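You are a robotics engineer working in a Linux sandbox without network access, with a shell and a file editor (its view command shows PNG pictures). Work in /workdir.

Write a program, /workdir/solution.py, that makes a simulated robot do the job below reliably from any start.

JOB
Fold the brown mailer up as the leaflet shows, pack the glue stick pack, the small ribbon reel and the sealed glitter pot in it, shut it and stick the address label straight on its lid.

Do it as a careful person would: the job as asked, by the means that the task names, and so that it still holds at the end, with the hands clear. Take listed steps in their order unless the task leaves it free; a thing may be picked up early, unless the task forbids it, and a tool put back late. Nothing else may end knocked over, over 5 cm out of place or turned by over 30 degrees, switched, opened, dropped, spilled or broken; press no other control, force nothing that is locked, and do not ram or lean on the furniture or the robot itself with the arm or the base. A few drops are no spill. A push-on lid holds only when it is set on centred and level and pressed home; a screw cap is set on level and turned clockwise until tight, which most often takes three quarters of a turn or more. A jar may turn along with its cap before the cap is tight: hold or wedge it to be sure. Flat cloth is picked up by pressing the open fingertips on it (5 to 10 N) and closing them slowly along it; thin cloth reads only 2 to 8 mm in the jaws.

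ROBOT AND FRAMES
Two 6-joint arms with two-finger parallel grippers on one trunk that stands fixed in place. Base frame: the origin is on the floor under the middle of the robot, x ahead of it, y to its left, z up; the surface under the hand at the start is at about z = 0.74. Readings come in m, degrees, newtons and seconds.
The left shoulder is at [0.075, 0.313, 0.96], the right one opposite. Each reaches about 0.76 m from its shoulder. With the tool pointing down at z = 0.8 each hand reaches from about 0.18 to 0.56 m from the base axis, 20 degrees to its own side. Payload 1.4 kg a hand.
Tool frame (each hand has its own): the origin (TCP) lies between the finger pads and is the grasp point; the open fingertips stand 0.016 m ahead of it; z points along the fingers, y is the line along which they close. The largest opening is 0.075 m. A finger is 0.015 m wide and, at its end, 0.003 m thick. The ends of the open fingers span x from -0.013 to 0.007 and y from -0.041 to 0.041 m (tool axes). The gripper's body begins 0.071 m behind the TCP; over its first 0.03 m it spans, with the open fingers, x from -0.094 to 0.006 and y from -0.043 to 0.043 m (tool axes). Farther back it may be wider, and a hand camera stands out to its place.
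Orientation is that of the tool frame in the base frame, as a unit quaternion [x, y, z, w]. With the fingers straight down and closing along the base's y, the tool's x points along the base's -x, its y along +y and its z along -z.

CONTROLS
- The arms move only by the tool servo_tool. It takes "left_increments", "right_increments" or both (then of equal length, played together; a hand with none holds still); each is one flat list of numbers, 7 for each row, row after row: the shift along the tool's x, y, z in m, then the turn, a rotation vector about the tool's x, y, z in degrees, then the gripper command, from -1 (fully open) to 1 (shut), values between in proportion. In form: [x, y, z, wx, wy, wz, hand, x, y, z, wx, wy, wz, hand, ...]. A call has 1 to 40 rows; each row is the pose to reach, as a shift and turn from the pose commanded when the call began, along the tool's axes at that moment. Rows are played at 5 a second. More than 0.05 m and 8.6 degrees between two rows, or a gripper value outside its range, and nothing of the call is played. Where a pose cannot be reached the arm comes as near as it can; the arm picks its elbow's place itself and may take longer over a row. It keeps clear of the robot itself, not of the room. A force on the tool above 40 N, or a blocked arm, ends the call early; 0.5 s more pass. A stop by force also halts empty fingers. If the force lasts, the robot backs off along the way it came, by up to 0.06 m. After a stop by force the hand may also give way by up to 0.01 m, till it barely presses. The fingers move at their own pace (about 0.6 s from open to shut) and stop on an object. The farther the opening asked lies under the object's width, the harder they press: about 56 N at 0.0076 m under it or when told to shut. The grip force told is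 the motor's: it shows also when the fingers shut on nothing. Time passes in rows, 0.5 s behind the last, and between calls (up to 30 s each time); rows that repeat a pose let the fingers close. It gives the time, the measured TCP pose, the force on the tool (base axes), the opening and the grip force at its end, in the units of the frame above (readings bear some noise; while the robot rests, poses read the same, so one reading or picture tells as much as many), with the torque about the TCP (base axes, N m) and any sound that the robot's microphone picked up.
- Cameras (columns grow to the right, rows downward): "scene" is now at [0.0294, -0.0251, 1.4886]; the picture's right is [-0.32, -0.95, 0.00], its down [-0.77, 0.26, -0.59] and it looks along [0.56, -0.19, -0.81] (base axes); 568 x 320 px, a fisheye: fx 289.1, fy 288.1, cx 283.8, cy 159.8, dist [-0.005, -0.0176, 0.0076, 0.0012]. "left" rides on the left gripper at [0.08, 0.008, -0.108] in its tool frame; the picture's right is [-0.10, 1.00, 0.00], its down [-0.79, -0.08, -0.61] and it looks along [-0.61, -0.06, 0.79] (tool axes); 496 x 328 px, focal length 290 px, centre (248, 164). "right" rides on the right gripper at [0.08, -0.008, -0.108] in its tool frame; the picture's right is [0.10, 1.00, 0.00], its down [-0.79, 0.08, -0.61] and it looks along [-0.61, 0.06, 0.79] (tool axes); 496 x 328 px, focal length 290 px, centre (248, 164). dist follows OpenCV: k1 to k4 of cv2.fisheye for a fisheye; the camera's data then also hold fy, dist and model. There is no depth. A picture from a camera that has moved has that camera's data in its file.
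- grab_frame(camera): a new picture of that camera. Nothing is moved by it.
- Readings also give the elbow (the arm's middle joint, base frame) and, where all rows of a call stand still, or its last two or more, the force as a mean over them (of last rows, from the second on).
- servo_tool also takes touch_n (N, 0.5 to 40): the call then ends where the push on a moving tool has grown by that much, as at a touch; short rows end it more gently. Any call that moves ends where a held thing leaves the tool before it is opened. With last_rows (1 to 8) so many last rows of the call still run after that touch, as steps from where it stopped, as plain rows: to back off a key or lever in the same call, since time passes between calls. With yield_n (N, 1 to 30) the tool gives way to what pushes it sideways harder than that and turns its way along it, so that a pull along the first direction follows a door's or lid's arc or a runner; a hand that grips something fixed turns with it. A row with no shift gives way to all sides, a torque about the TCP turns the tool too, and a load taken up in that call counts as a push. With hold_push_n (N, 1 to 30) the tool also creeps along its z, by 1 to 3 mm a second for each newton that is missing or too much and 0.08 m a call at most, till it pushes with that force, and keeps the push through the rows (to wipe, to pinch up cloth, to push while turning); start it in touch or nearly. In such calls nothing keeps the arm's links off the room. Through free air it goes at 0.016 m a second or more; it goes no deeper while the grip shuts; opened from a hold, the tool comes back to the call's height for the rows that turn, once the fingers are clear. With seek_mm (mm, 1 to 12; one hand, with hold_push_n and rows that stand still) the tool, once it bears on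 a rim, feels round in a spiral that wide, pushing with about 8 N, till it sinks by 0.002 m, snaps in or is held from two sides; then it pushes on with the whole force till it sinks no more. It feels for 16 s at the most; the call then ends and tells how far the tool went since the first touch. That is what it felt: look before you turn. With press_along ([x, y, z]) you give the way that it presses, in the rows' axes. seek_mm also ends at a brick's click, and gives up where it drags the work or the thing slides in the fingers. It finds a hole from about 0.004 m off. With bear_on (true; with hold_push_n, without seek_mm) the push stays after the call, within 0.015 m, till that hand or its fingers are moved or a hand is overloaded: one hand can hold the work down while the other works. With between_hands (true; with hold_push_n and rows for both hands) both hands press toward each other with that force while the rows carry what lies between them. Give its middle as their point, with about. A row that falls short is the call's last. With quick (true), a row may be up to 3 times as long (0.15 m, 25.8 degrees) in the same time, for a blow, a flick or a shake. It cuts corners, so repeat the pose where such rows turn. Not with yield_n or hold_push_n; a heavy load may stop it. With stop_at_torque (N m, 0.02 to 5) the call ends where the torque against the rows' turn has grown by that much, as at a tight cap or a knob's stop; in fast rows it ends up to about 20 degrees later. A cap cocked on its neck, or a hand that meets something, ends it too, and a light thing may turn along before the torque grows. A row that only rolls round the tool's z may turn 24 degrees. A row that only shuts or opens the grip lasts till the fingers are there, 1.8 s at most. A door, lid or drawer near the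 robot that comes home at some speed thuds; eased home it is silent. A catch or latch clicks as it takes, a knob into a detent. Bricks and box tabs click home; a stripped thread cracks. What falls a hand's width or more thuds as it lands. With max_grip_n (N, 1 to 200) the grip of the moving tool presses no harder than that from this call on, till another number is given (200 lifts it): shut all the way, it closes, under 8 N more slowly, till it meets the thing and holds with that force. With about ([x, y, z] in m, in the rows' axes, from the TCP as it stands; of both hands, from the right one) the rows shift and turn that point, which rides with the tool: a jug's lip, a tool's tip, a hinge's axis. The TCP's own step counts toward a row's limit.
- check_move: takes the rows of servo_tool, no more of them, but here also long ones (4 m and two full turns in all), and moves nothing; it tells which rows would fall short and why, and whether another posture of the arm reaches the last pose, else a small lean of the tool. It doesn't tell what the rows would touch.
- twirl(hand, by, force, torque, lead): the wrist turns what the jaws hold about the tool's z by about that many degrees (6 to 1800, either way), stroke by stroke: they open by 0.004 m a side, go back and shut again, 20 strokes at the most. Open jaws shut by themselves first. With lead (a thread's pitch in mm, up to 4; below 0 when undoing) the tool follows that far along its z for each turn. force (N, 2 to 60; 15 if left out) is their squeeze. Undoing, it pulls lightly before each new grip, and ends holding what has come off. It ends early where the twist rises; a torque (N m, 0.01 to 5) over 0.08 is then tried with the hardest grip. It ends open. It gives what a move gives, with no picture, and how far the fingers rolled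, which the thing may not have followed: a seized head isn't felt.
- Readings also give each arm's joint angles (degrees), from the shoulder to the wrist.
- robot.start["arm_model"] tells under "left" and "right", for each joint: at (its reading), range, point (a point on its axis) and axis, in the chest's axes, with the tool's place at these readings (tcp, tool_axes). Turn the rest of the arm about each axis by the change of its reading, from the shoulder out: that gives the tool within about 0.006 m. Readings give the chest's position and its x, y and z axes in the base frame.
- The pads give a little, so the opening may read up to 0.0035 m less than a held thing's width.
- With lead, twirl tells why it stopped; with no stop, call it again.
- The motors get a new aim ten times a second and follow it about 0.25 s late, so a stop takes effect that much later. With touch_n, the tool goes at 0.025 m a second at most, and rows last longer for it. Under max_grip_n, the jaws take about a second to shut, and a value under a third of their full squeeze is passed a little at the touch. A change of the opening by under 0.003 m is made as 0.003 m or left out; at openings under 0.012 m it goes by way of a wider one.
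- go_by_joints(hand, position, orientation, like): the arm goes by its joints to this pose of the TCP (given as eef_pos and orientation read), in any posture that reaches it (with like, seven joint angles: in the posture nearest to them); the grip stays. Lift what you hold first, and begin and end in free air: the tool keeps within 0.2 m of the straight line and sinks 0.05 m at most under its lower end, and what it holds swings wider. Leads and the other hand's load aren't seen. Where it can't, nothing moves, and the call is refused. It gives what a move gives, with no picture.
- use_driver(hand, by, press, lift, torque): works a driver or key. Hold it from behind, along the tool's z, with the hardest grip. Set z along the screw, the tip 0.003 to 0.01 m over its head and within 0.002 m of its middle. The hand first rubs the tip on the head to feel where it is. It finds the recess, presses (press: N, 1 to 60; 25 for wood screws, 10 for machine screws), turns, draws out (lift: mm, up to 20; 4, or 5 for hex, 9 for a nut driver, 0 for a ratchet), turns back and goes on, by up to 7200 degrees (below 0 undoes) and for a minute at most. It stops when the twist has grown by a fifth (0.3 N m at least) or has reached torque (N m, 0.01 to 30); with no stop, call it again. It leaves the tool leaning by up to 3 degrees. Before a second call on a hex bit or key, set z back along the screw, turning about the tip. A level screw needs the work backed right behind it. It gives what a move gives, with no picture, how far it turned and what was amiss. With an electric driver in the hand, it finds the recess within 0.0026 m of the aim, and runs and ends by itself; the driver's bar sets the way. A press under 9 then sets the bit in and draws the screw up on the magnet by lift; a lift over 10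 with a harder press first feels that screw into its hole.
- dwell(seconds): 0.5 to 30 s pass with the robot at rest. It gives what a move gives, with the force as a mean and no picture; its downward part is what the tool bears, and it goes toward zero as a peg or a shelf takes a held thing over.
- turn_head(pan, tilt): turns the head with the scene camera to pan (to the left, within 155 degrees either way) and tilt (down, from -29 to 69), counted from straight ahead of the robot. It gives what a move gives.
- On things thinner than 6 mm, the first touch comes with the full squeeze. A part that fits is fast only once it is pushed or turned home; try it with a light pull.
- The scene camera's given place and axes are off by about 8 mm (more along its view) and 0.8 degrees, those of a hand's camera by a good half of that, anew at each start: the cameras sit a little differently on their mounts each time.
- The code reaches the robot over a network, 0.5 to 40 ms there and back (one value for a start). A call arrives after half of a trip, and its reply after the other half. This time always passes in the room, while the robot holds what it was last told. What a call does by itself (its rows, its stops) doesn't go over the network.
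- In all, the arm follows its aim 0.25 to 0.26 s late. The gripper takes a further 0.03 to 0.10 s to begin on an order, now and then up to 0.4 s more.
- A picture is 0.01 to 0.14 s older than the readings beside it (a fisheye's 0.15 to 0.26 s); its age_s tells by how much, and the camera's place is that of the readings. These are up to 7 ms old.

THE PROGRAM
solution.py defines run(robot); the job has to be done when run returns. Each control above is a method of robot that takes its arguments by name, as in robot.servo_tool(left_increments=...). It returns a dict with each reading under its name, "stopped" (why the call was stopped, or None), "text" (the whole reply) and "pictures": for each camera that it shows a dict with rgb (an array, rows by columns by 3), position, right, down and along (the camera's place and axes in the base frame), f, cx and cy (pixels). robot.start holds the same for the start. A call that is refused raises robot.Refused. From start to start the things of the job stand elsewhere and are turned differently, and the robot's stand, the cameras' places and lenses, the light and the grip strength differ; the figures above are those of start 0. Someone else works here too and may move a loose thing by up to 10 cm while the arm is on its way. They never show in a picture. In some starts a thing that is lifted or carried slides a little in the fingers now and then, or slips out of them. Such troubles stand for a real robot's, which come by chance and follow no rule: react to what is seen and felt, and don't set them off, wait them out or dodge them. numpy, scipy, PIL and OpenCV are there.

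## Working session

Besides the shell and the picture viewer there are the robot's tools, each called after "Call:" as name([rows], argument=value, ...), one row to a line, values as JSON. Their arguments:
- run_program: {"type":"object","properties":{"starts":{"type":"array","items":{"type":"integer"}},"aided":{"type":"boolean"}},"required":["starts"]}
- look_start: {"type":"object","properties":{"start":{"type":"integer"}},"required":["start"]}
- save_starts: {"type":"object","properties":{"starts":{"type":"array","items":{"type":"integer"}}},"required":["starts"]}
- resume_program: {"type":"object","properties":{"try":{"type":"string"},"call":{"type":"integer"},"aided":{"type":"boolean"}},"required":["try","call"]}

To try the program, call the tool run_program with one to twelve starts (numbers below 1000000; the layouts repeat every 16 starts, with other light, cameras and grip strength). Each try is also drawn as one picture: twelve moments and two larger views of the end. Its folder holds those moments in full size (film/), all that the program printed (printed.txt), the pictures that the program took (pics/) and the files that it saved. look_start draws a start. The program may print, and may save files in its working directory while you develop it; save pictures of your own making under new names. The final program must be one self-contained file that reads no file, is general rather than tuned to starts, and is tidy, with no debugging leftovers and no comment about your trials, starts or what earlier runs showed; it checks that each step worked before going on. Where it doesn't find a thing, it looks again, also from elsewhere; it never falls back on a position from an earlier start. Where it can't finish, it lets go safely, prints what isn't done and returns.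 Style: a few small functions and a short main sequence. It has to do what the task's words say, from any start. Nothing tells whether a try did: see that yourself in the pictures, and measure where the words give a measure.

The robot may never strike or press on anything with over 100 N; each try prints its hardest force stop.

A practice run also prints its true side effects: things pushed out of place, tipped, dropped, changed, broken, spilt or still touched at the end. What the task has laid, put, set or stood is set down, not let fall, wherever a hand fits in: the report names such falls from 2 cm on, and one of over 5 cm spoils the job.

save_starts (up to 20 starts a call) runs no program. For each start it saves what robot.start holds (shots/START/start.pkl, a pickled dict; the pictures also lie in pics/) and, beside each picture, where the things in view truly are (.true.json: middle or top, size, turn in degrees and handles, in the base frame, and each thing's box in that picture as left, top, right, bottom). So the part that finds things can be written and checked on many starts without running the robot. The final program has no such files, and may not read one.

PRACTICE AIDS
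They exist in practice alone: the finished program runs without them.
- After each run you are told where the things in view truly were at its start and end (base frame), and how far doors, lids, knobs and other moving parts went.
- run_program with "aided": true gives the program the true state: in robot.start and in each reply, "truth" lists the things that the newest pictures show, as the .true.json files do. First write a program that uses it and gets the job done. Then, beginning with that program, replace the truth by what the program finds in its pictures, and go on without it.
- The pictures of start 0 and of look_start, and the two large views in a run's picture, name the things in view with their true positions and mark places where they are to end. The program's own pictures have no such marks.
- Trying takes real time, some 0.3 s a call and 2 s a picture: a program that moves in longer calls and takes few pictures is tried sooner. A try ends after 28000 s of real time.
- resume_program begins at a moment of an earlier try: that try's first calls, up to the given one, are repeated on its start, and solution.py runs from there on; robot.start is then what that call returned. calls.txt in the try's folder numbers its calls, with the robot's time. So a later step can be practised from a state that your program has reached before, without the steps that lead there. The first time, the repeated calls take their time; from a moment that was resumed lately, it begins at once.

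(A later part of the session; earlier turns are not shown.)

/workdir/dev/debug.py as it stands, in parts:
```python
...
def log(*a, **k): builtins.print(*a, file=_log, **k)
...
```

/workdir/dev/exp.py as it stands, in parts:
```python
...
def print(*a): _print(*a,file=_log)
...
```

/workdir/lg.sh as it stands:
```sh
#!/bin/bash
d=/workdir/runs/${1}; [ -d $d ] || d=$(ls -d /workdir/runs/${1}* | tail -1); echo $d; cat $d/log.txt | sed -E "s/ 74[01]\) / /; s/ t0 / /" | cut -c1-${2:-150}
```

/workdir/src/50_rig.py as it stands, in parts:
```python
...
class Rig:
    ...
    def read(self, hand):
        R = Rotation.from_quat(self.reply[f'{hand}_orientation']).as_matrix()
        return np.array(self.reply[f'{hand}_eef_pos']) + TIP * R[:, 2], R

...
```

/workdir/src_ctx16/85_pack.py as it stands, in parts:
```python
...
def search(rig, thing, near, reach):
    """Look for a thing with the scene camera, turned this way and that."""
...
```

View /workdir/runs/104_start72/film.png

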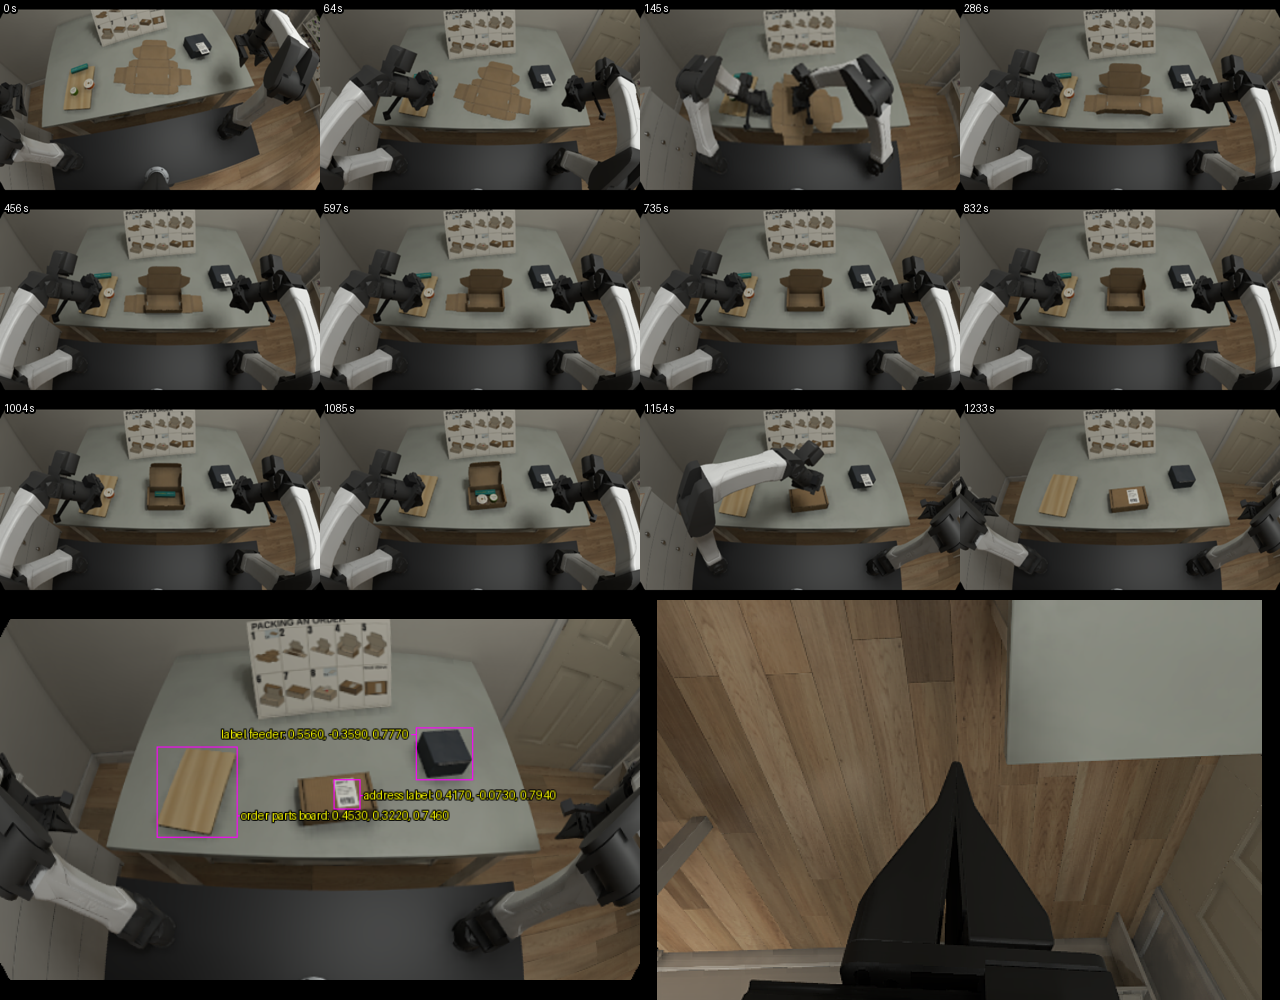

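```bash
cd /workdir && cat dev/wg.py; python3 dev/wg.py 104 | cut -c1-220
```

```text
import glob,re,sys
for f in sorted(sum((glob.glob(f'/workdir/runs/{p}*/log.txt') for p in sys.argv[1:]),[])):
    L=open(f).read().split('\n'); cur=[]; lean=0
    for l in L:
        m=re.match(r'\d+ bend_wing: ([lr])\((\S+) (\S+) (\S+)\) e\((\S+) (\S+) (\S+)\)',l)
        if m: cur.append((m[1],*map(int,m.groups()[1:])))
        if 'leant' in l: lean=max(lean,int(re.search(r'up to (\d+)',l)[1]))
        m=re.search(r'SURVEY.*[RL]wing \S+/(\S+)',l)
        if m and len(cur)>9:
            s=1 if cur[0][0]=='r' else -1
            print(f.split('/')[-2][:3]+f.split('/')[-2][9:],cur[0][0],'ev',*[f'{c[5]:3d}' for c in cur[2:10]],' eu',*[f'{s*c[4]:3d}' for c in cur[2:10]],' ->',m[1],lean or '')
        if 'SURVEY' in l: cur=[]; lean=0
10464 r ev   3   4   3   1  -2   2   1   4  eu  -2  -4  -3  -3  -4  -4  -4  -1  -> 90 
10464 l ev   1   0  -2  -3   1   3   3   7  eu   0   0  -1  -2  -3  -4  -7  -1  -> 92 
10465 r ev   2   2   2   1  -4  -2  -1   2  eu  -1  -4  -5  -4  -6  -7  -7  -3  -> 91 
10465 l ev   0  -1  -3  -4   0   2  -2   2  eu  -1   0  -1  -3  -3  -2  -8  -2  -> 90 15
10467 r ev   1   2   3   2  -1   0   0   1  eu  -2  -4  -3  -1  -4  -5  -5  -2  -> 91 
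10467 l ev   1  -1  -2  -3  -1   2   3   3  eu   0   0  -1  -3  -4  -4  -5  -1  -> 88 
10470 r ev   2  -1  -4  -7  -6  -5  -1   3  eu   1   0  -1  -1  -4  -5  -5   0  -> 90 
10470 l ev   3   5   6   4  -2  -1  -1   1  eu   1  -2  -2  -2  -5  -5  -6  -1  -> 91 
10471 r ev   3   4   6   4  -3  -2   0   2  eu   1  -1  -1  -1  -5  -5  -5  -1  -> 90 
10471 l ev   2   0  -3  -3  -2   1   0   1  eu   1   1  -1  -2  -4  -3  -5  -1  -> 88 
10472 r ev   4   6   9   3  -4  -2  -1   3  eu  -1  -3  -3  -2  -7  -6  -7  -1  -> 72 
10472 r ev   1   0   0   0   0  -3   0   5  eu  -1   1  -1  -1  -1  -7 -11  -4  -> 77 
10472 r ev   0   0   0  -1   0  -2  -1   4  eu   2   2   1   0   1  -4  -9  -3  -> 99 
10472 l ev   0  -1  -4  -5  -3  -2   1   3  eu   0   1  -1  -3  -4  -6  -8  -3  -> 90 
10474 r ev   2   3   4   3  -3  -2  -1   2  eu  -2  -4  -3  -3  -5  -6  -6  -1  -> 91 
10474 l ev   0  -2  -3  -5  -4   3   3   5  eu  -1   0  -1  -2  -4  -3  -2   1  -> 91 
10476 r ev   1   1   4   3   1  -1  -1   2  eu  -1  -4  -3  -3  -4  -5  -6  -2  -> 90 
10476 l ev  -1  -1  -4  -4   1  10  20  20  eu   0   1   1  -2  -2  -1   5   5  -> 27 10
10476 l ev   2   0   0  -3   0   5   6   7  eu   0  -2  -4  -6  -6  -3  -5   1  -> 92 
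10478 r ev   0   1   3   0  -1   1   0   2  eu  -2  -2  -1  -1  -3  -3  -4  -1  -> 92 
10478 l ev   0  -1   2   1  -1  -1  -2   0  eu  -1  -4  -3  -2  -3  -5  -5  -2  -> 90 
10479 r ev   2   2   3   1  -3   2  -1   1  eu   1  -2  -1  -1  -4  -5  -6  -2  -> 91 
10479 l ev   1   0  -3  -1   4  12  22  22  eu   1   2   1  -2  -2   1   7  10  -> 25 6
10479 l ev   0  -2  -3  -5  -4  -1   2   3  eu   0   1  -2  -4  -5  -5  -4  -1  -> 90 
10485 r ev   5   3   0  -2  -4   0  -1   2  eu   1  -1  -1  -2  -5  -5  -4   0  -> 90 
10485 l ev   2  -1  -1  -2  -1  -1   2   6  eu   0  -1  -1  -4  -5  -8  -9  -4  -> 93 
10491 r ev   3   5   5  -1  -8  -5  -4   1  eu  -2  -3  -3  -4  -8  -7  -7  -2  -> 72 
10491 r ev   0   0   0   0   0  -2   0   6  eu   2   2   2   2   2  -4  -8  -1  -> 96 
10491 l ev   2   3   2  -1  -2  -1   0   3  eu  -3  -5  -4  -4  -5  -6  -6  -2  -> 90 
```

```bash
cd /workdir && ./lg.sh 104_start72 190 | sed -n '/-- 10 /,/== s11/p' | grep -v " look " | cut -c1-150
```

```text
-- 10 folding the right wing
411 hold_middle: l(0 10 17) e(-2 -4 -1) F(-2 -4 1) w0 | (412 -37 -89 
414 press: l(-2 13 5) e(-4 -1 -1) F(-2 -3 20) w0 | (412 -38 -89 
415 bend_wing: r(175 104 175) e(1 5 7) F(-1 -0 -0) w50 | (412 -38 -89 
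418 bend_wing: r(109 97 103) e(-2 -2 -1) F(-0 -4 1) w50 | (412 -38 -89 
421 bend_wing: r(111 69 98) e(-1 4 -2) F(-1 7 -2) w50 | (412 -38 -89 back=92 lid=7 Rwing=8
422 bend_wing: r(109 60 96) e(-3 6 -1) F(-0 5 -1) w50 | (412 -38 -89 lid=13 Rwing=17
423 bend_wing: r(106 53 96) e(-3 9 1) F(1 8 -2) w50 | (412 -38 -89 Rwing=33
424 bend_wing: r(101 42 95) e(-2 3 0) F(2 5 -1) w50 | (412 -38 -89 lid=6 Rwing=64
425 bend_wing: r(88 38 98) e(-7 -4 1) F(2 -0 0) w50 | (412 -38 -89 lid=2 Rwing=86
426 bend_wing: r(83 47 100) e(-6 -2 3) F(2 -2 0) w50 | (412 -38 -89 lid=1 Rwing=96
427 bend_wing: r(75 45 100) e(-7 -1 2) F(2 3 -1) w50 | (412 -38 -89 back=90 lid=-1 Rwing=110
428 bend_wing: r(64 44 100) e(-1 3 0) F(2 -1 0) w40 | (412 -38 -89 lid=-2 Rwing=128
429 bend_wing: r(57 43 98) e(5 -0 -1) F(2 -2 2) w28 | (412 -38 -89 back=90 Rwing=141
430 bend_wing: r(51 49 98) e(4 1 -1) F(1 1 0) w14 | (412 -38 -89 Rinner=88 Rwing=163
431 bend_wing: r(51 49 98) e(5 6 -2) F(2 2 -1) w7/17N | (412 -38 -89 lid=1 Rtop=92 Rwing=172
432 bend_wing: r(54 44 98) e(2 -0 -2) F(0 -3 0) w30 | (412 -38 -89 lid=-0 Rwing=147
433 bend_wing: r(67 39 99) e(-1 -3 -1) F(-0 0 -1) w45 | (412 -38 -89 lid=-3 Rwing=118
434 bend_wing: r(95 42 101) e(-1 -8 1) F(-1 -3 2) w50 | (412 -38 -89 back=88 lid=-4 Rwing=78
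435 bend_wing: r(155 51 156) e(1 1 -1) F(-1 -1 -1) w50 | (412 -38 -89 back=89 lid=-1 Rwing=72
437 fold_wing: l(-63 -48 138) e(-3 0 -2) F(2 2 -1) w0 | (413 -38 -89 
443 SURVEY lid 2>1/-1 Rwing 90>68/72 cpu1.2
   TROUBLE the right wing did not stay bent
448 SURVEY lid 1>1/-1 Rwing 68>69/72 cpu1.0
449 hold_middle: l(5 17 23) e(3 3 5) F(0 0 1) w0 | (413 -38 -89 
452 press: l(-4 14 5) e(-6 -0 -1) F(-3 -3 20) w0 | (413 -38 -89 
453 bend_wing: r(177 101 168) e(2 1 1) F(-0 -3 0) w50 | (413 -38 -89 
456 bend_wing: r(108 99 104) e(-3 -1 1) F(1 3 -0) w50 | (413 -38 -89 
458 bend_wing: r(114 76 98) e(-1 1 -2) F(-0 4 -0) w50 | (413 -38 -89 
459 bend_wing: r(113 66 99) e(1 0 -2) F(0 4 -1) w50 | (413 -38 -89 
460 bend_wing: r(106 60 100) e(-1 0 -2) F(0 2 -1) w50 | (413 -38 -89 
461 bend_wing: r(100 55 100) e(-1 0 -2) F(1 4 -0) w50 | (413 -38 -89 
462 bend_wing: r(93 52 100) e(-1 0 -2) F(1 1 0) w50 | (413 -38 -89 Rwing=80
463 bend_wing: r(79 45 102) e(-7 -3 1) F(1 -1 -1) w50 | (413 -38 -89 Rwing=104
464 bend_wing: r(70 47 103) e(-11 -0 3) F(1 -2 1) w50 | (413 -38 -89 Rwing=117
465 bend_wing: r(61 46 102) e(-4 5 2) F(2 1 -0) w40 | (413 -38 -89 Rwing=135
466 bend_wing: r(54 45 98) e(1 0 -1) F(1 -4 0) w28 | (413 -38 -89 Rwing=145
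467 bend_wing: r(48 48 98) e(2 0 -2) F(1 -2 1) w14 | (413 -38 -89 Rwing=163
468 bend_wing: r(48 49 98) e(2 6 -2) F(2 2 -0) w8/15N | (413 -38 -89 back=90 lid=1 Rwing=172
469 bend_wing: r(53 44 97) e(1 -1 -2) F(-0 -2 -0) w31 | (413 -38 -89 lid=-0 Rwing=147
470 bend_wing: r(65 39 98) e(-3 -4 -2) F(-1 -3 1) w46 | (413 -38 -89 lid=-2 Rwing=120
471 bend_wing: r(93 42 100) e(-4 -8 0) F(-1 -7 2) w50/2N | (413 -38 -89 back=88 lid=-5 Rwing=80
472 bend_wing: r(152 52 154) e(-1 1 -3) F(-0 -0 0) w50 | (413 -38 -89 back=89 lid=-1 Rwing=77
474 fold_wing: l(-62 -45 140) e(-1 2 1) F(-0 -0 0) w0 | (414 -39 -89 
480 SURVEY lid 1>1/-1 Rwing 90>73/77 cpu1.0
   TROUBLE the right wing did not stay bent
485 SURVEY lid 1>1/-1 Rwing 73>73/77 cpu1.0
486 hold_middle: l(1 11 17) e(-0 -3 -1) F(-1 -2 1) w0 | (414 -39 -89 
488 press: l(-2 16 5) e(-3 2 -1) F(-1 -3 18) w0 | (414 -39 -89 
489 bend_wing: r(176 101 171) e(1 1 4) F(-0 1 1) w50 | (414 -39 -89 
492 bend_wing: r(108 99 104) e(-4 -1 1) F(1 3 0) w50 | (414 -39 -89 
494 bend_wing: r(117 75 99) e(2 0 -1) F(0 3 -1) w50 | (414 -39 -89 
495 bend_wing: r(112 66 98) e(2 0 -2) F(1 2 -1) w50 | (414 -39 -89 
496 bend_wing: r(106 60 99) e(1 -0 -2) F(1 3 -0) w50 | (414 -39 -89 
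497 bend_wing: r(99 55 100) e(-0 -1 -2) F(1 2 0) w50 | (414 -39 -89 
498 bend_wing: r(94 52 100) e(1 -0 -2) F(-0 2 -1) w50 | (414 -39 -89 Rwing=78
499 bend_wing: r(80 48 102) e(-4 -2 0) F(0 -0 0) w50 | (414 -39 -89 Rwing=102
500 bend_wing: r(69 45 104) e(-9 -1 4) F(1 2 -2) w50 | (414 -39 -89 Rwing=117
501 bend_wing: r(62 46 102) e(-3 4 2) F(2 1 -1) w40 | (414 -39 -89 Rwing=134
502 bend_wing: r(55 45 100) e(3 1 -0) F(1 -1 1) w28 | (414 -39 -89 Rwing=146
503 bend_wing: r(50 48 99) e(4 -0 -2) F(1 -1 1) w14 | (414 -39 -89 Rwing=163
504 bend_wing: r(50 48 99) e(4 5 -2) F(3 2 -0) w7/59N | (414 -39 -90 back=90 lid=1 Rwing=172
505 bend_wing: r(55 44 97) e(3 -1 -3) F(-1 -1 1) w31 | (414 -39 -90 lid=-0 Rwing=146
506 bend_wing: r(70 44 98) e(2 1 -2) F(-0 -0 -0) w46 | (414 -39 -90 lid=-2 Rwing=121
507 bend_wing: r(99 51 100) e(2 1 -1) F(-1 -3 1) w51 | (414 -39 -90 Rwing=99
508 bend_wing: r(157 52 153) e(3 1 -4) F(-1 -0 -2) w51 | (414 -39 -90 
510 fold_wing: l(-63 -45 138) e(-2 3 -2) F(-0 1 -0) w0 | (414 -39 -90 
516 SURVEY lid 1>1/-1 Rwing 90>94/99 cpu0.9
== s11: call 516, t=0 s, real 2206 s
```

```bash
cd /workdir && for s in 65 72 64; do ./lg.sh 104_start$s 190 | sed -n '/-- 4 /,/== s5/p' | grep -v " look " | cut -c1-150 | head -34; done; grep -n "wing" src/30_mailer.py
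```

```text
-- 4 folding the left ears
160 come_down: r(17 10 20) e(1 2 1) F(-0 0 2) w0 | (424 -118 -91 
163 press: r(19 -1 1) e(2 -8 -5) F(1 -3 22) w0 | (424 -118 -91 
164 bend_ear: l(-127 86 14) e(-11 1 12) F(-5 -5 2) w0 | (424 -118 -91 
167 bend: l(-84 90 37) e(-34 64 24) F(-10 3 6) w0 | (426 -120 -93 back=69 LbackE=6 Lwing=-1 lid=-1
168 bear: l(-85 62 41) e(-21 57 21) F(-3 7 2) w0 | (426 -120 -93 back=97 LbackE=20 Lwing=-8 lid=-9
169 bear: l(-85 62 40) e(-21 56 21) F(-3 7 1) w0 | (426 -120 -93 
170 bear: l(-85 62 40) e(-21 56 21) F(-4 6 2) w0 | (426 -120 -93 
171 wait 10 | (426 -120 -92 
172 bend: l(-135 -8 71) e(2 -2 -6) F(-1 0 -1) w0 | (424 -120 -91 back=87 LbackE=10 Lwing=-4
175 bend_ear: l(-109 -78 8) e(2 5 2) F(-1 -0 1) w0 | (424 -120 -91 lid=-1
177 bend: l(-58 -39 6) e(-0 -12 -6) F(1 1 0) w0 | (425 -120 -91 front=82 LfrontE=160
178 bear: l(-63 -31 7) e(1 -14 -7) F(-0 -1 1) w0 | (425 -120 -91 LfrontE=146
179 wait 10 | (425 -120 -91 LfrontE=145
180 bend: l(-126 -32 79) e(-1 0 -1) F(0 0 -1) w0 | (425 -120 -91 LfrontE=82
183 let_go: r(17 6 95) e(1 -1 -1) F(-0 0 -2) w0 | (425 -120 -91 flap=-1
189 SURVEY back 74>84/86 front 83>80/81 LbackE 89>7/10 LfrontE 89>82/82 cpu1.6
   TROUBLE the left back ear did not stay bent
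194 SURVEY back 84>84/86 front 80>79/81 LbackE 7>7/10 LfrontE 82>82/82 cpu1.4
195 come_down: r(14 6 20) e(-2 -2 2) F(-0 0 1) w0 | (425 -120 -91 
197 press: r(19 2 1) e(3 -6 -6) F(2 -3 26) w0 | (426 -119 -91 
198 bend_ear: l(-124 69 7) e(1 -1 -1) F(-2 -2 0) w0 | (426 -119 -91 
200 bend: l(-51 30 10) e(-2 6 0) F(-1 -2 1) w0 | (426 -119 -91 back=81 LbackE=156 LfrontE=101
201 bear: l(-52 28 11) e(-0 8 1) F(1 2 -1) w0 | (426 -119 -91 front=80 LbackE=153
202 bear: l(-54 27 12) e(-0 9 1) F(-0 1 -1) w0 | (426 -119 -91 front=79 LbackE=150
203 wait 10 | (426 -119 -91 
204 bend: l(-135 -5 73) e(1 4 3) F(1 3 -1) w0 | (426 -119 -91 front=78 LbackE=87 LfrontE=82
206 let_go: r(20 7 96) e(4 -0 -1) F(-0 0 -2) w0 | (427 -119 -91 
212 SURVEY back 84>79/81 front 79>76/78 LbackE 89>89/87 LfrontE 82>83/82 cpu1.4
== s5: call 212, t=0 s, real 700 s
-- 4 folding the left ears
157 come_down: r(12 5 19) e(-4 -3 1) F(1 -1 2) w0 | (400 -30 -91 
159 press: r(20 5 6) e(3 -2 -1) F(2 -4 23) w0 | (401 -29 -91 
160 bend_ear: l(-112 91 8) e(2 5 5) F(1 5 0) w0 | (401 -29 -91 
163 bend: l(-53 27 11) e(-3 1 -2) F(-1 0 -0) w0 | (399 -30 -89 back=79 LbackE=0
164 wait 10 | (399 -30 -89 
165 bend: l(-137 -6 75) e(-1 0 -1) F(1 2 -1) w0 | (399 -30 -89 
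168 bend_ear: l(-108 -84 6) e(1 0 0) F(-0 0 2) w0 | (399 -30 -89 
171 bend: l(-59 -39 8) e(-1 -12 -4) F(-1 2 0) w0 | (399 -30 -89 front=82 LfrontE=156
172 bear: l(-64 -33 8) e(-0 -15 -4) F(-1 -1 1) w0 | (399 -30 -89 LfrontE=146
173 wait 10 | (400 -30 -89 
174 bend: l(-126 -33 79) e(-1 -1 0) F(1 2 -1) w0 | (400 -30 -89 LfrontE=82
176 let_go: r(15 8 98) e(-1 1 1) F(2 -1 -0) w0 | (400 -30 -89 
183 SURVEY back 75>78/79 front 85>80/82 LbackE 89>-5/0 LfrontE 89>83/82 cpu1.5
   TROUBLE the left back ear did not stay bent
188 SURVEY back 78>78/79 front 80>80/82 LbackE -5>-3/0 LfrontE 83>83/82 cpu1.4
189 come_down: r(17 7 19) e(0 -1 0) F(-0 1 1) w0 | (400 -30 -89 
191 press: r(19 5 6) e(3 -2 -0) F(2 -4 25) w0 | (401 -29 -89 
192 bend_ear: l(-123 80 8) e(-1 3 2) F(0 -1 1) w0 | (401 -29 -89 
194 bend: l(-50 28 12) e(0 3 -1) F(-1 0 0) w0 | (401 -29 -89 LbackE=154 LfrontE=105
195 bear: l(-51 27 12) e(0 4 -1) F(-0 -1 0) w0 | (401 -29 -89 front=81 LbackE=152
196 wait 10 | (401 -29 -89 
197 bend: l(-135 -9 76) e(2 -2 2) F(0 -3 0) w0 | (401 -29 -89 front=80 LbackE=90 LfrontE=82
200 let_go: r(18 10 100) e(1 2 3) F(1 -3 -1) w0 | (402 -29 -89 
207 SURVEY back 78>78/79 front 80>78/80 LbackE 89>91/90 LfrontE 83>83/82 cpu1.5
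== s5: call 207, t=0 s, real 677 s
-- 4 folding the left ears
175 come_down: r(14 5 19) e(-2 -3 -0) F(1 -1 1) w0 | (402 -36 -92 
177 press: r(23 5 2) e(7 -2 -5) F(1 -1 20) w0 | (402 -36 -92 
178 bend_ear: l(-115 87 5) e(0 1 3) F(-0 0 1) w0 | (402 -36 -92 
181 bend: l(-53 30 11) e(-3 3 -2) F(-0 -0 1) w0 | (402 -36 -92 back=78 LbackE=156
182 wait 10 | (402 -36 -92 
183 bend: l(-135 -3 78) e(1 3 1) F(1 2 -0) w0 | (402 -36 -92 LbackE=93
186 bend_ear: l(-111 -83 6) e(-2 1 0) F(1 -1 2) w0 | (402 -36 -92 
188 bend: l(-57 -39 8) e(1 -12 -3) F(-2 -1 1) w0 | (402 -36 -92 front=82 LfrontE=162
189 bear: l(-63 -29 10) e(1 -13 -3) F(-1 -1 1) w0 | (402 -36 -92 LfrontE=147
190 wait 10 | (402 -36 -92 
191 bend: l(-125 -31 80) e(-0 1 1) F(1 2 -1) w0 | (402 -36 -92 LfrontE=83
193 let_go: r(16 8 98) e(-0 0 2) F(-1 -0 -1) w0 | (403 -35 -92 
199 SURVEY back 73>77/78 front 85>80/82 LbackE 89>92/93 LfrontE 89>79/82 cpu1.5
== s5: call 199, t=0 s, real 655 s
23:        'wing': ('lid', 77, [(77, 106.5), (88, 109), (100, 118), (112, 133), (121.5, 150), (121.5, 181), (77, 201)])}
```

```bash
cd /workdir && for s in 76 79; do ./lg.sh 104_start$s 190 | sed -n '/-- 11 /,/== s12/p' | grep -E "bend_wing|look left|SURVEY|>>" | sed -E 's/front=88.*Lwing/.. Lwing/' | cut -c1-150 | awk '!/look left/ || NR<4' | head -30; done;  ./lg.sh 104_start64 190 | sed -n '/-- 11 /,/== s12/p' | grep -E "bend_wing|SURVEY|>>" | cut -c1-150 | head -14; python3 dev/wg.py 103 | grep -v -E "> (8[5-9]|9.)"
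```

```text
422 bend_wing: l(-172 94 177) e(1 4 4) F(-0 -5 -0) w50 | (419 -93 -92 
425   look left ok n90 0.50 dtip(1 -1 -0) (418 -88 -91) front=87~0 back=88~0 LfrontE=83~1 LbackE=90~1 Louter=90~1 Ltop=90~1 Linner=102~1 RfrontE=84~1 
426 bend_wing: l(-109 97 108) e(0 -1 -1) F(-1 -1 1) w50 | (419 -93 -92 
428 bend_wing: l(-108 63 102) e(0 -1 -5) F(1 4 -1) w50 | (419 -93 -92 back=91 Lwing=11 lid=4
429 bend_wing: l(-106 55 102) e(-1 -1 -7) F(-1 4 -2) w50 | (419 -93 -92 Lwing=20 lid=6
430 bend_wing: l(-101 46 101) e(-1 -4 -9) F(-1 5 -2) w50 | (419 -93 -92 Lwing=38
431 bend_wing: l(-92 44 107) e(2 -4 -5) F(-2 -2 -1) w50 | (419 -93 -92 Lwing=52 lid=3
432 bend_wing: l(-85 48 112) e(2 1 0) F(-3 2 -2) w50 | (419 -93 -92 Lwing=55 lid=6
433 bend_wing: l(-80 51 112) e(1 10 4) F(-3 4 -0) w50 | (419 -93 -92 Lwing=57 lid=7
434 bend_wing: l(-76 57 110) e(-5 20 6) F(-5 2 1) w50 | (419 -93 -92 Lwing=46 lid=10
435 bend_wing: l(-65 61 112) e(-5 20 6) F(-4 0 1) w40 | (419 -93 -92 Lwing=27 lid=8
436 bend_wing: l(-57 57 108) e(-9 14 2) F(-4 0 1) w28 | (419 -93 -92 lid=9
437 bend_wing: l(-43 53 109) e(-7 10 -1) F(-4 1 0) w14 | (419 -93 -92 Lwing=28 lid=11
438 bend_wing: l(-42 49 109) e(-5 11 1) F(-1 3 0) w0 | (419 -93 -92 
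   >> the right forearm leant on something, up to 10 N
439 bend_wing: l(-47 55 114) e(1 12 7) F(-0 1 -0) w30 | (419 -93 -92 flap=-2 lid=14
   >> the right forearm leant on something, up to 10 N
440 bend_wing: l(-59 59 117) e(5 16 10) F(2 4 1) w44 | (419 -93 -92 flap=-3
   >> the right forearm leant on something, up to 9 N
441 bend_wing: l(-91 54 113) e(1 9 6) F(1 2 -1) w49 | (419 -93 -92 Lwing=33 lid=8
442 bend_wing: l(-148 37 162) e(0 -1 -2) F(0 0 -1) w49 | (419 -93 -92 Lwing=27 lid=3
450 SURVEY lid 2>6/3 Lwing 90>27/27 cpu1.0
455 SURVEY lid 6>6/3 Lwing 27>27/27 cpu0.9
459 bend_wing: l(-172 88 175) e(0 1 1) F(0 -3 0) w50 | (419 -93 -92 
462 bend_wing: l(-109 90 107) e(0 -5 -3) F(-2 -4 0) w50 | (419 -93 -92 
464 bend_wing: l(-108 71 108) e(0 2 -0) F(0 4 0) w50 | (419 -93 -92 
465 bend_wing: l(-103 58 108) e(2 0 1) F(0 2 -1) w50 | (419 -93 -92 
466 bend_wing: l(-98 47 104) e(4 0 2) F(-1 2 -0) w50 | (419 -93 -92 Lwing=42 lid=5
467 bend_wing: l(-92 39 103) e(6 -3 2) F(-1 2 0) w50 | (419 -93 -92 Lwing=58
468 bend_wing: l(-85 44 108) e(6 0 7) F(-2 -2 1) w50 | (419 -93 -92 Lwing=64
387 bend_wing: l(-172 93 176) e(-0 2 3) F(-0 -3 0) w50 | (420 -79 -91 
389   look left ok n88 0.59 dtip(2 0 0) (419 -83 -91) front=88~0 back=88~0 LfrontE=82~1 LbackE=85~1 Louter=89~1 Ltop=90~1 Linner=102~1 RfrontE=83~1 Rb
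390 bend_wing: l(-105 97 111) e(3 -2 1) F(-0 1 1) w50 | (420 -79 -91 
392 bend_wing: l(-109 66 101) e(-1 1 -6) F(0 4 -1) w50 | (420 -79 -91 back=91 Lwing=10 lid=4
393 bend_wing: l(-106 55 101) e(-2 -0 -9) F(-1 6 -2) w50 | (420 -79 -91 Lwing=23 lid=6
394 bend_wing: l(-100 47 102) e(-1 -3 -10) F(-3 4 -1) w50 | (420 -79 -91 Lwing=40
395 bend_wing: l(-90 47 109) e(2 -1 -5) F(-2 1 -1) w50 | (420 -79 -91 Lwing=50
396 bend_wing: l(-85 50 114) e(2 4 1) F(-3 5 -0) w50 | (420 -79 -91 
397 bend_wing: l(-81 52 111) e(-1 12 3) F(-4 3 1) w50 | (420 -79 -91 Lwing=53 lid=9
398 bend_wing: l(-77 56 111) e(-7 22 5) F(-6 4 2) w50 | (420 -79 -91 Lwing=48 lid=12
399 bend_wing: l(-71 63 112) e(-10 22 6) F(-5 2 2) w40 | (420 -79 -91 Lwing=26 lid=6
400 bend_wing: l(-60 57 104) e(-13 14 -2) F(-3 -1 1) w28 | (420 -79 -91 Lwing=26 lid=11
401 bend_wing: l(-47 55 108) e(-11 12 -3) F(-2 1 -0) w14 | (420 -79 -91 Lwing=27
402 bend_wing: l(-45 51 106) e(-8 13 -2) F(-1 2 1) w0 | (420 -79 -91 lid=9
403 bend_wing: l(-50 57 113) e(-3 13 6) F(1 1 1) w30 | (420 -79 -91 flap=-0 lid=13
   >> the right forearm leant on something, up to 4 N
404 bend_wing: l(-61 60 115) e(2 17 9) F(2 5 -0) w44 | (420 -79 -91 Lwing=26 lid=15
   >> the right forearm leant on something, up to 6 N
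405 bend_wing: l(-93 55 112) e(-2 10 4) F(1 4 -1) w50 | (420 -79 -91 Lwing=34 lid=7
406 bend_wing: l(-150 41 163) e(-3 2 -1) F(1 3 -0) w50 | (420 -79 -91 Lwing=25 lid=3
414 SURVEY lid 1>6/3 Lwing 90>27/25 cpu1.2
419 SURVEY lid 6>6/3 Lwing 27>27/25 cpu1.0
423 bend_wing: l(-174 91 171) e(1 -1 2) F(-0 -1 1) w50 | (421 -79 -91 
426 bend_wing: l(-111 94 105) e(1 -1 -1) F(0 -2 1) w50 | (421 -79 -91 
428 bend_wing: l(-112 70 101) e(-0 -0 -3) F(-1 3 -1) w50 | (421 -79 -91 
429 bend_wing: l(-109 59 101) e(-1 -2 -3) F(-0 3 -1) w50 | (421 -79 -91 Lwing=26
430 bend_wing: l(-102 47 100) e(2 -3 -1) F(-2 1 2) w50 | (421 -79 -91 Lwing=45 lid=5
431 bend_wing: l(-95 41 98) e(4 -5 -1) F(-2 3 0) w50 | (421 -79 -91 Lwing=59
432 bend_wing: l(-87 41 100) e(5 -4 1) F(-1 -0 0) w50 | (421 -79 -91 Lwing=70
433 bend_wing: l(-80 41 101) e(5 -1 1) F(-3 1 -0) w50 | (421 -79 -91 Lwing=82
414 bend_wing: l(-175 99 173) e(1 3 5) F(0 4 0) w50 | (413 -39 -91 Rtop=89
417 bend_wing: l(-112 96 105) e(-0 -3 0) F(-1 -1 1) w50 | (413 -39 -91 
419 bend_wing: l(-111 67 97) e(-0 1 -5) F(-0 3 -0) w50 | (413 -39 -91 Lwing=11 lid=4
420 bend_wing: l(-108 56 96) e(-0 0 -9) F(-2 4 -3) w50 | (413 -39 -91 back=92 Lwing=26 lid=5
421 bend_wing: l(-103 48 96) e(1 -2 -10) F(-3 3 -1) w50 | (413 -39 -91 Lwing=44 lid=4
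422 bend_wing: l(-96 46 100) e(2 -3 -9) F(-2 2 -1) w50 | (413 -39 -91 Lwing=57 lid=3
423 bend_wing: l(-87 50 108) e(3 1 -3) F(-3 1 -2) w50 | (413 -39 -91 Lwing=66
424 bend_wing: l(-80 47 108) e(4 3 0) F(-2 1 0) w50 | (413 -39 -91 Lwing=86
425 bend_wing: l(-69 45 107) e(7 3 2) F(-2 -0 -0) w50 | (413 -39 -91 Lwing=109 lid=-0
426 bend_wing: l(-62 49 107) e(1 7 4) F(-3 -1 0) w40 | (413 -39 -91 back=90 Lwing=129 lid=-2
427 bend_wing: l(-54 47 102) e(-3 2 0) F(-2 -2 1) w28 | (413 -39 -91 Lwing=146
428 bend_wing: l(-47 47 103) e(-7 1 -4) F(-2 -2 -0) w14/2N | (413 -39 -91 Lwing=164 lid=-1
429 bend_wing: l(-45 43 102) e(-7 2 -5) F(-2 0 1) w7/13N | (414 -39 -91 Lwing=172 lid=5
430 bend_wing: l(-49 44 103) e(2 -1 1) F(-1 -3 1) w30 | (414 -39 -91 Lwing=145 lid=-1
10336 r ev   3   2   0  -4  -5  -3   1   3  eu   0   0  -1  -2  -5  -6  -6  -1  -> 82 
```

```bash
cd /workdir && python3 - <<'E'
import glob,re
for f in sorted(glob.glob('runs/10[34]_*/log.txt')):
    L=open(f).read().split('\n'); step=''
    for i,l in enumerate(L):
        if l.startswith('-- '): step=l
        if '>>' in l and not re.search('click|left the tool',l):
            nxt=next(x for x in L[i+1:] if re.match(r'\d+ ',x))
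            print(f.split('/')[1],step[3:24],'|',l.strip()[3:80],'|',nxt[:48])
E
```

```text
103_start36 7 rolling the right w | stopped in row 1 (right hand): the force on the tool passed its limit at 40 N | 334 seat_tab: r(88 -8 11) e(-1 3 -2) F(-0 -0 -0)
103_start45 0 starting the walls | stopped in row 28 (right hand): the force on the tool passed its limit at 40  | 87 turn_flat_blank: r(-190 -36 7) e(-57 44 6) F(
103_start58 17 sticking the label | stopped in row 1 (right hand): the force on the tool passed its limit at 40 N | 587 retreat: l(-61 -27 258) e(-0 -1 -0) F(0 -0 -
103_start59 0 starting the walls | stopped in row 16 (right hand): the force on the tool passed its limit at 40  | 118 press: r(30 -1 9) e(-2 -9 5) F(0 1 2) w0 | (
103_start62 0 starting the walls | stopped in row 16 (right hand): the force on the tool passed its limit at 40  | 98 press: r(32 5 9) e(-0 -2 5) F(-0 0 1) w0 | (3
103_start75 7 rolling the right w | the left forearm leant on something, up to 5 N | 317 nudge: r(111 41 108) e(5 -2 -6) F(1 4 -0) w0
103_start75 7 rolling the right w | the left forearm leant on something, up to 5 N | 318 nudge: r(155 99 146) e(2 -1 -2) F(0 0 -1) w0
104_start65 9 rolling the left wa | stopped in row 2 (right hand): the force on the tool passed its limit at 40 N | 369 play: r(17 4 4) e(-1 -4 -2) F(-1 -1 15) w0 |
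104_start65 11 folding the left w | the right forearm leant on something, up to 15 N | 445 bend_wing: l(-44 42 103) e(-7 3 -6) F(0 4 1)
104_start65 11 folding the left w | the right forearm leant on something, up to 15 N | 446 bend_wing: l(-48 44 103) e(-1 -0 -4) F(0 -1 
104_start76 -1 finding the blank | stopped (left hand): the force on the tool passed its limit at 40 N (the read | 14   look left FAIL n101 0.00 dtip(0 0 0) (415 -
104_start76 11 folding the left w | the right forearm leant on something, up to 10 N | 439 bend_wing: l(-47 55 114) e(1 12 7) F(-0 1 -0
104_start76 11 folding the left w | the right forearm leant on something, up to 10 N | 440 bend_wing: l(-59 59 117) e(5 16 10) F(2 4 1)
104_start76 11 folding the left w | the right forearm leant on something, up to 9 N | 441 bend_wing: l(-91 54 113) e(1 9 6) F(1 2 -1) 
104_start79 11 folding the left w | the right forearm leant on something, up to 4 N | 404 bend_wing: l(-61 60 115) e(2 17 9) F(2 5 -0)
104_start79 11 folding the left w | the right forearm leant on something, up to 6 N | 405 bend_wing: l(-93 55 112) e(-2 10 4) F(1 4 -1
```

```bash
cd /workdir && ./lg.sh 104_start76 200 | head -16; sed -n 8,18p runs/104_start76/calls.txt | cut -c1-200; ./lg.sh 104_start65 170 | sed -n '/-- 11 /,/== s12/p' | grep -E "bend_wing|>>|hold_m|press" | sed -n '1,3p;11,18p' | cut -c1-150
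```

```text
/workdir/runs/104_start76
-- -1 finding the blank
5   look scene ok n236 0.97  (415 -95 252)  | (410 -102 -108 
6 calibrate: l(-19 1 110) e(6 8 10) F(0 1 -1) w75 | (410 -102 -108 
   >> stopped (left hand): the force on the tool passed its limit at 40 N (the readings are from after the stop); the commanded pose is now the measured one
14   look left FAIL n101 0.00 dtip(0 0 0) (415 -95 252)  | (410 -102 -108 
18   look scene ok n236 0.97  (415 -95 252)  | (410 -102 -108 
19 calibrate: l(6 -1 95) e(0 -1 -5) F(-1 -2 0) w75 | (410 -102 -108 
21   look left FAIL n100 0.00 dtip(0 0 0) (415 -95 252)  | (410 -102 -108 
24   look scene ok n236 0.97  (415 -95 252)  | (410 -102 -108 
25 calibrate: l(42 -26 104) e(0 3 4) F(-4 -4 1) w75 | (410 -102 -108 
27   look left FAIL n149 0.04 dtip(0 0 0) (415 -95 252)  | (410 -102 -108 
30   look scene ok n236 0.97  (415 -95 252)  | (410 -102 -108 
31 calibrate: l(-69 33 99) e(1 0 -1) F(-1 -6 0) w74 | (410 -102 -108 
34   look left ok n122 0.94 dtip(-34 -10 -13) (410 -98 252)  | (410 -102 -108 
35 calibrate: l(-43 18 98) e(-2 1 -2) F(1 2 1) w74 | (410 -102 -108 
8 17.4 s dwell
9 18.4 s dwell
10 19.5 s dwell
11 20.5 s dwell
12 21.5 s dwell
13 22.6 s dwell
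14 22.6 s grab_frame
15 26.2 s servo_tool
16 27.2 s dwell
17 28.2 s dwell
18 28.3 s grab_frame
426 hold_middle: r(-1 13 22) e(1 -1 4) F(1 -2 0) w0 | (436 -120 -91 
428 press: r(-4 13 2) e(-3 -1 -4) F(1 -3 20) w0 | (438 -119 -91 
429 bend_wing: l(-171 94 171) e(1 3 -1) F(0 -2 1) w50 | (438 -119 -91 
441 bend_wing: l(-65 41 108) e(8 -2 2) F(-2 -4 1) w50 | (438 -119 -91 Lwing=109 lid=-0
442 bend_wing: l(-59 44 108) e(2 2 2) F(-3 -2 -0) w40 | (438 -119 -91 back=90 Lwing=125 lid=-2
443 bend_wing: l(-52 42 104) e(-4 -2 -3) F(-3 -1 0) w28 | (438 -119 -91 Lwing=142 lid=-0 Rinner=86
444 bend_wing: l(-45 44 103) e(-9 1 -7) F(-5 -5 0) w14/1N | (438 -119 -91 Lwing=170 lid=2
   >> the right forearm leant on something, up to 15 N
445 bend_wing: l(-44 42 103) e(-7 3 -6) F(0 4 1) w6/59N | (441 -115 -98 flap=-8 Lwing=172 lid=15
   >> the right forearm leant on something, up to 15 N
446 bend_wing: l(-48 44 103) e(-1 -0 -4) F(0 -1 -1) w30 | (441 -115 -98 flap=1 Lwing=144 lid=5
```

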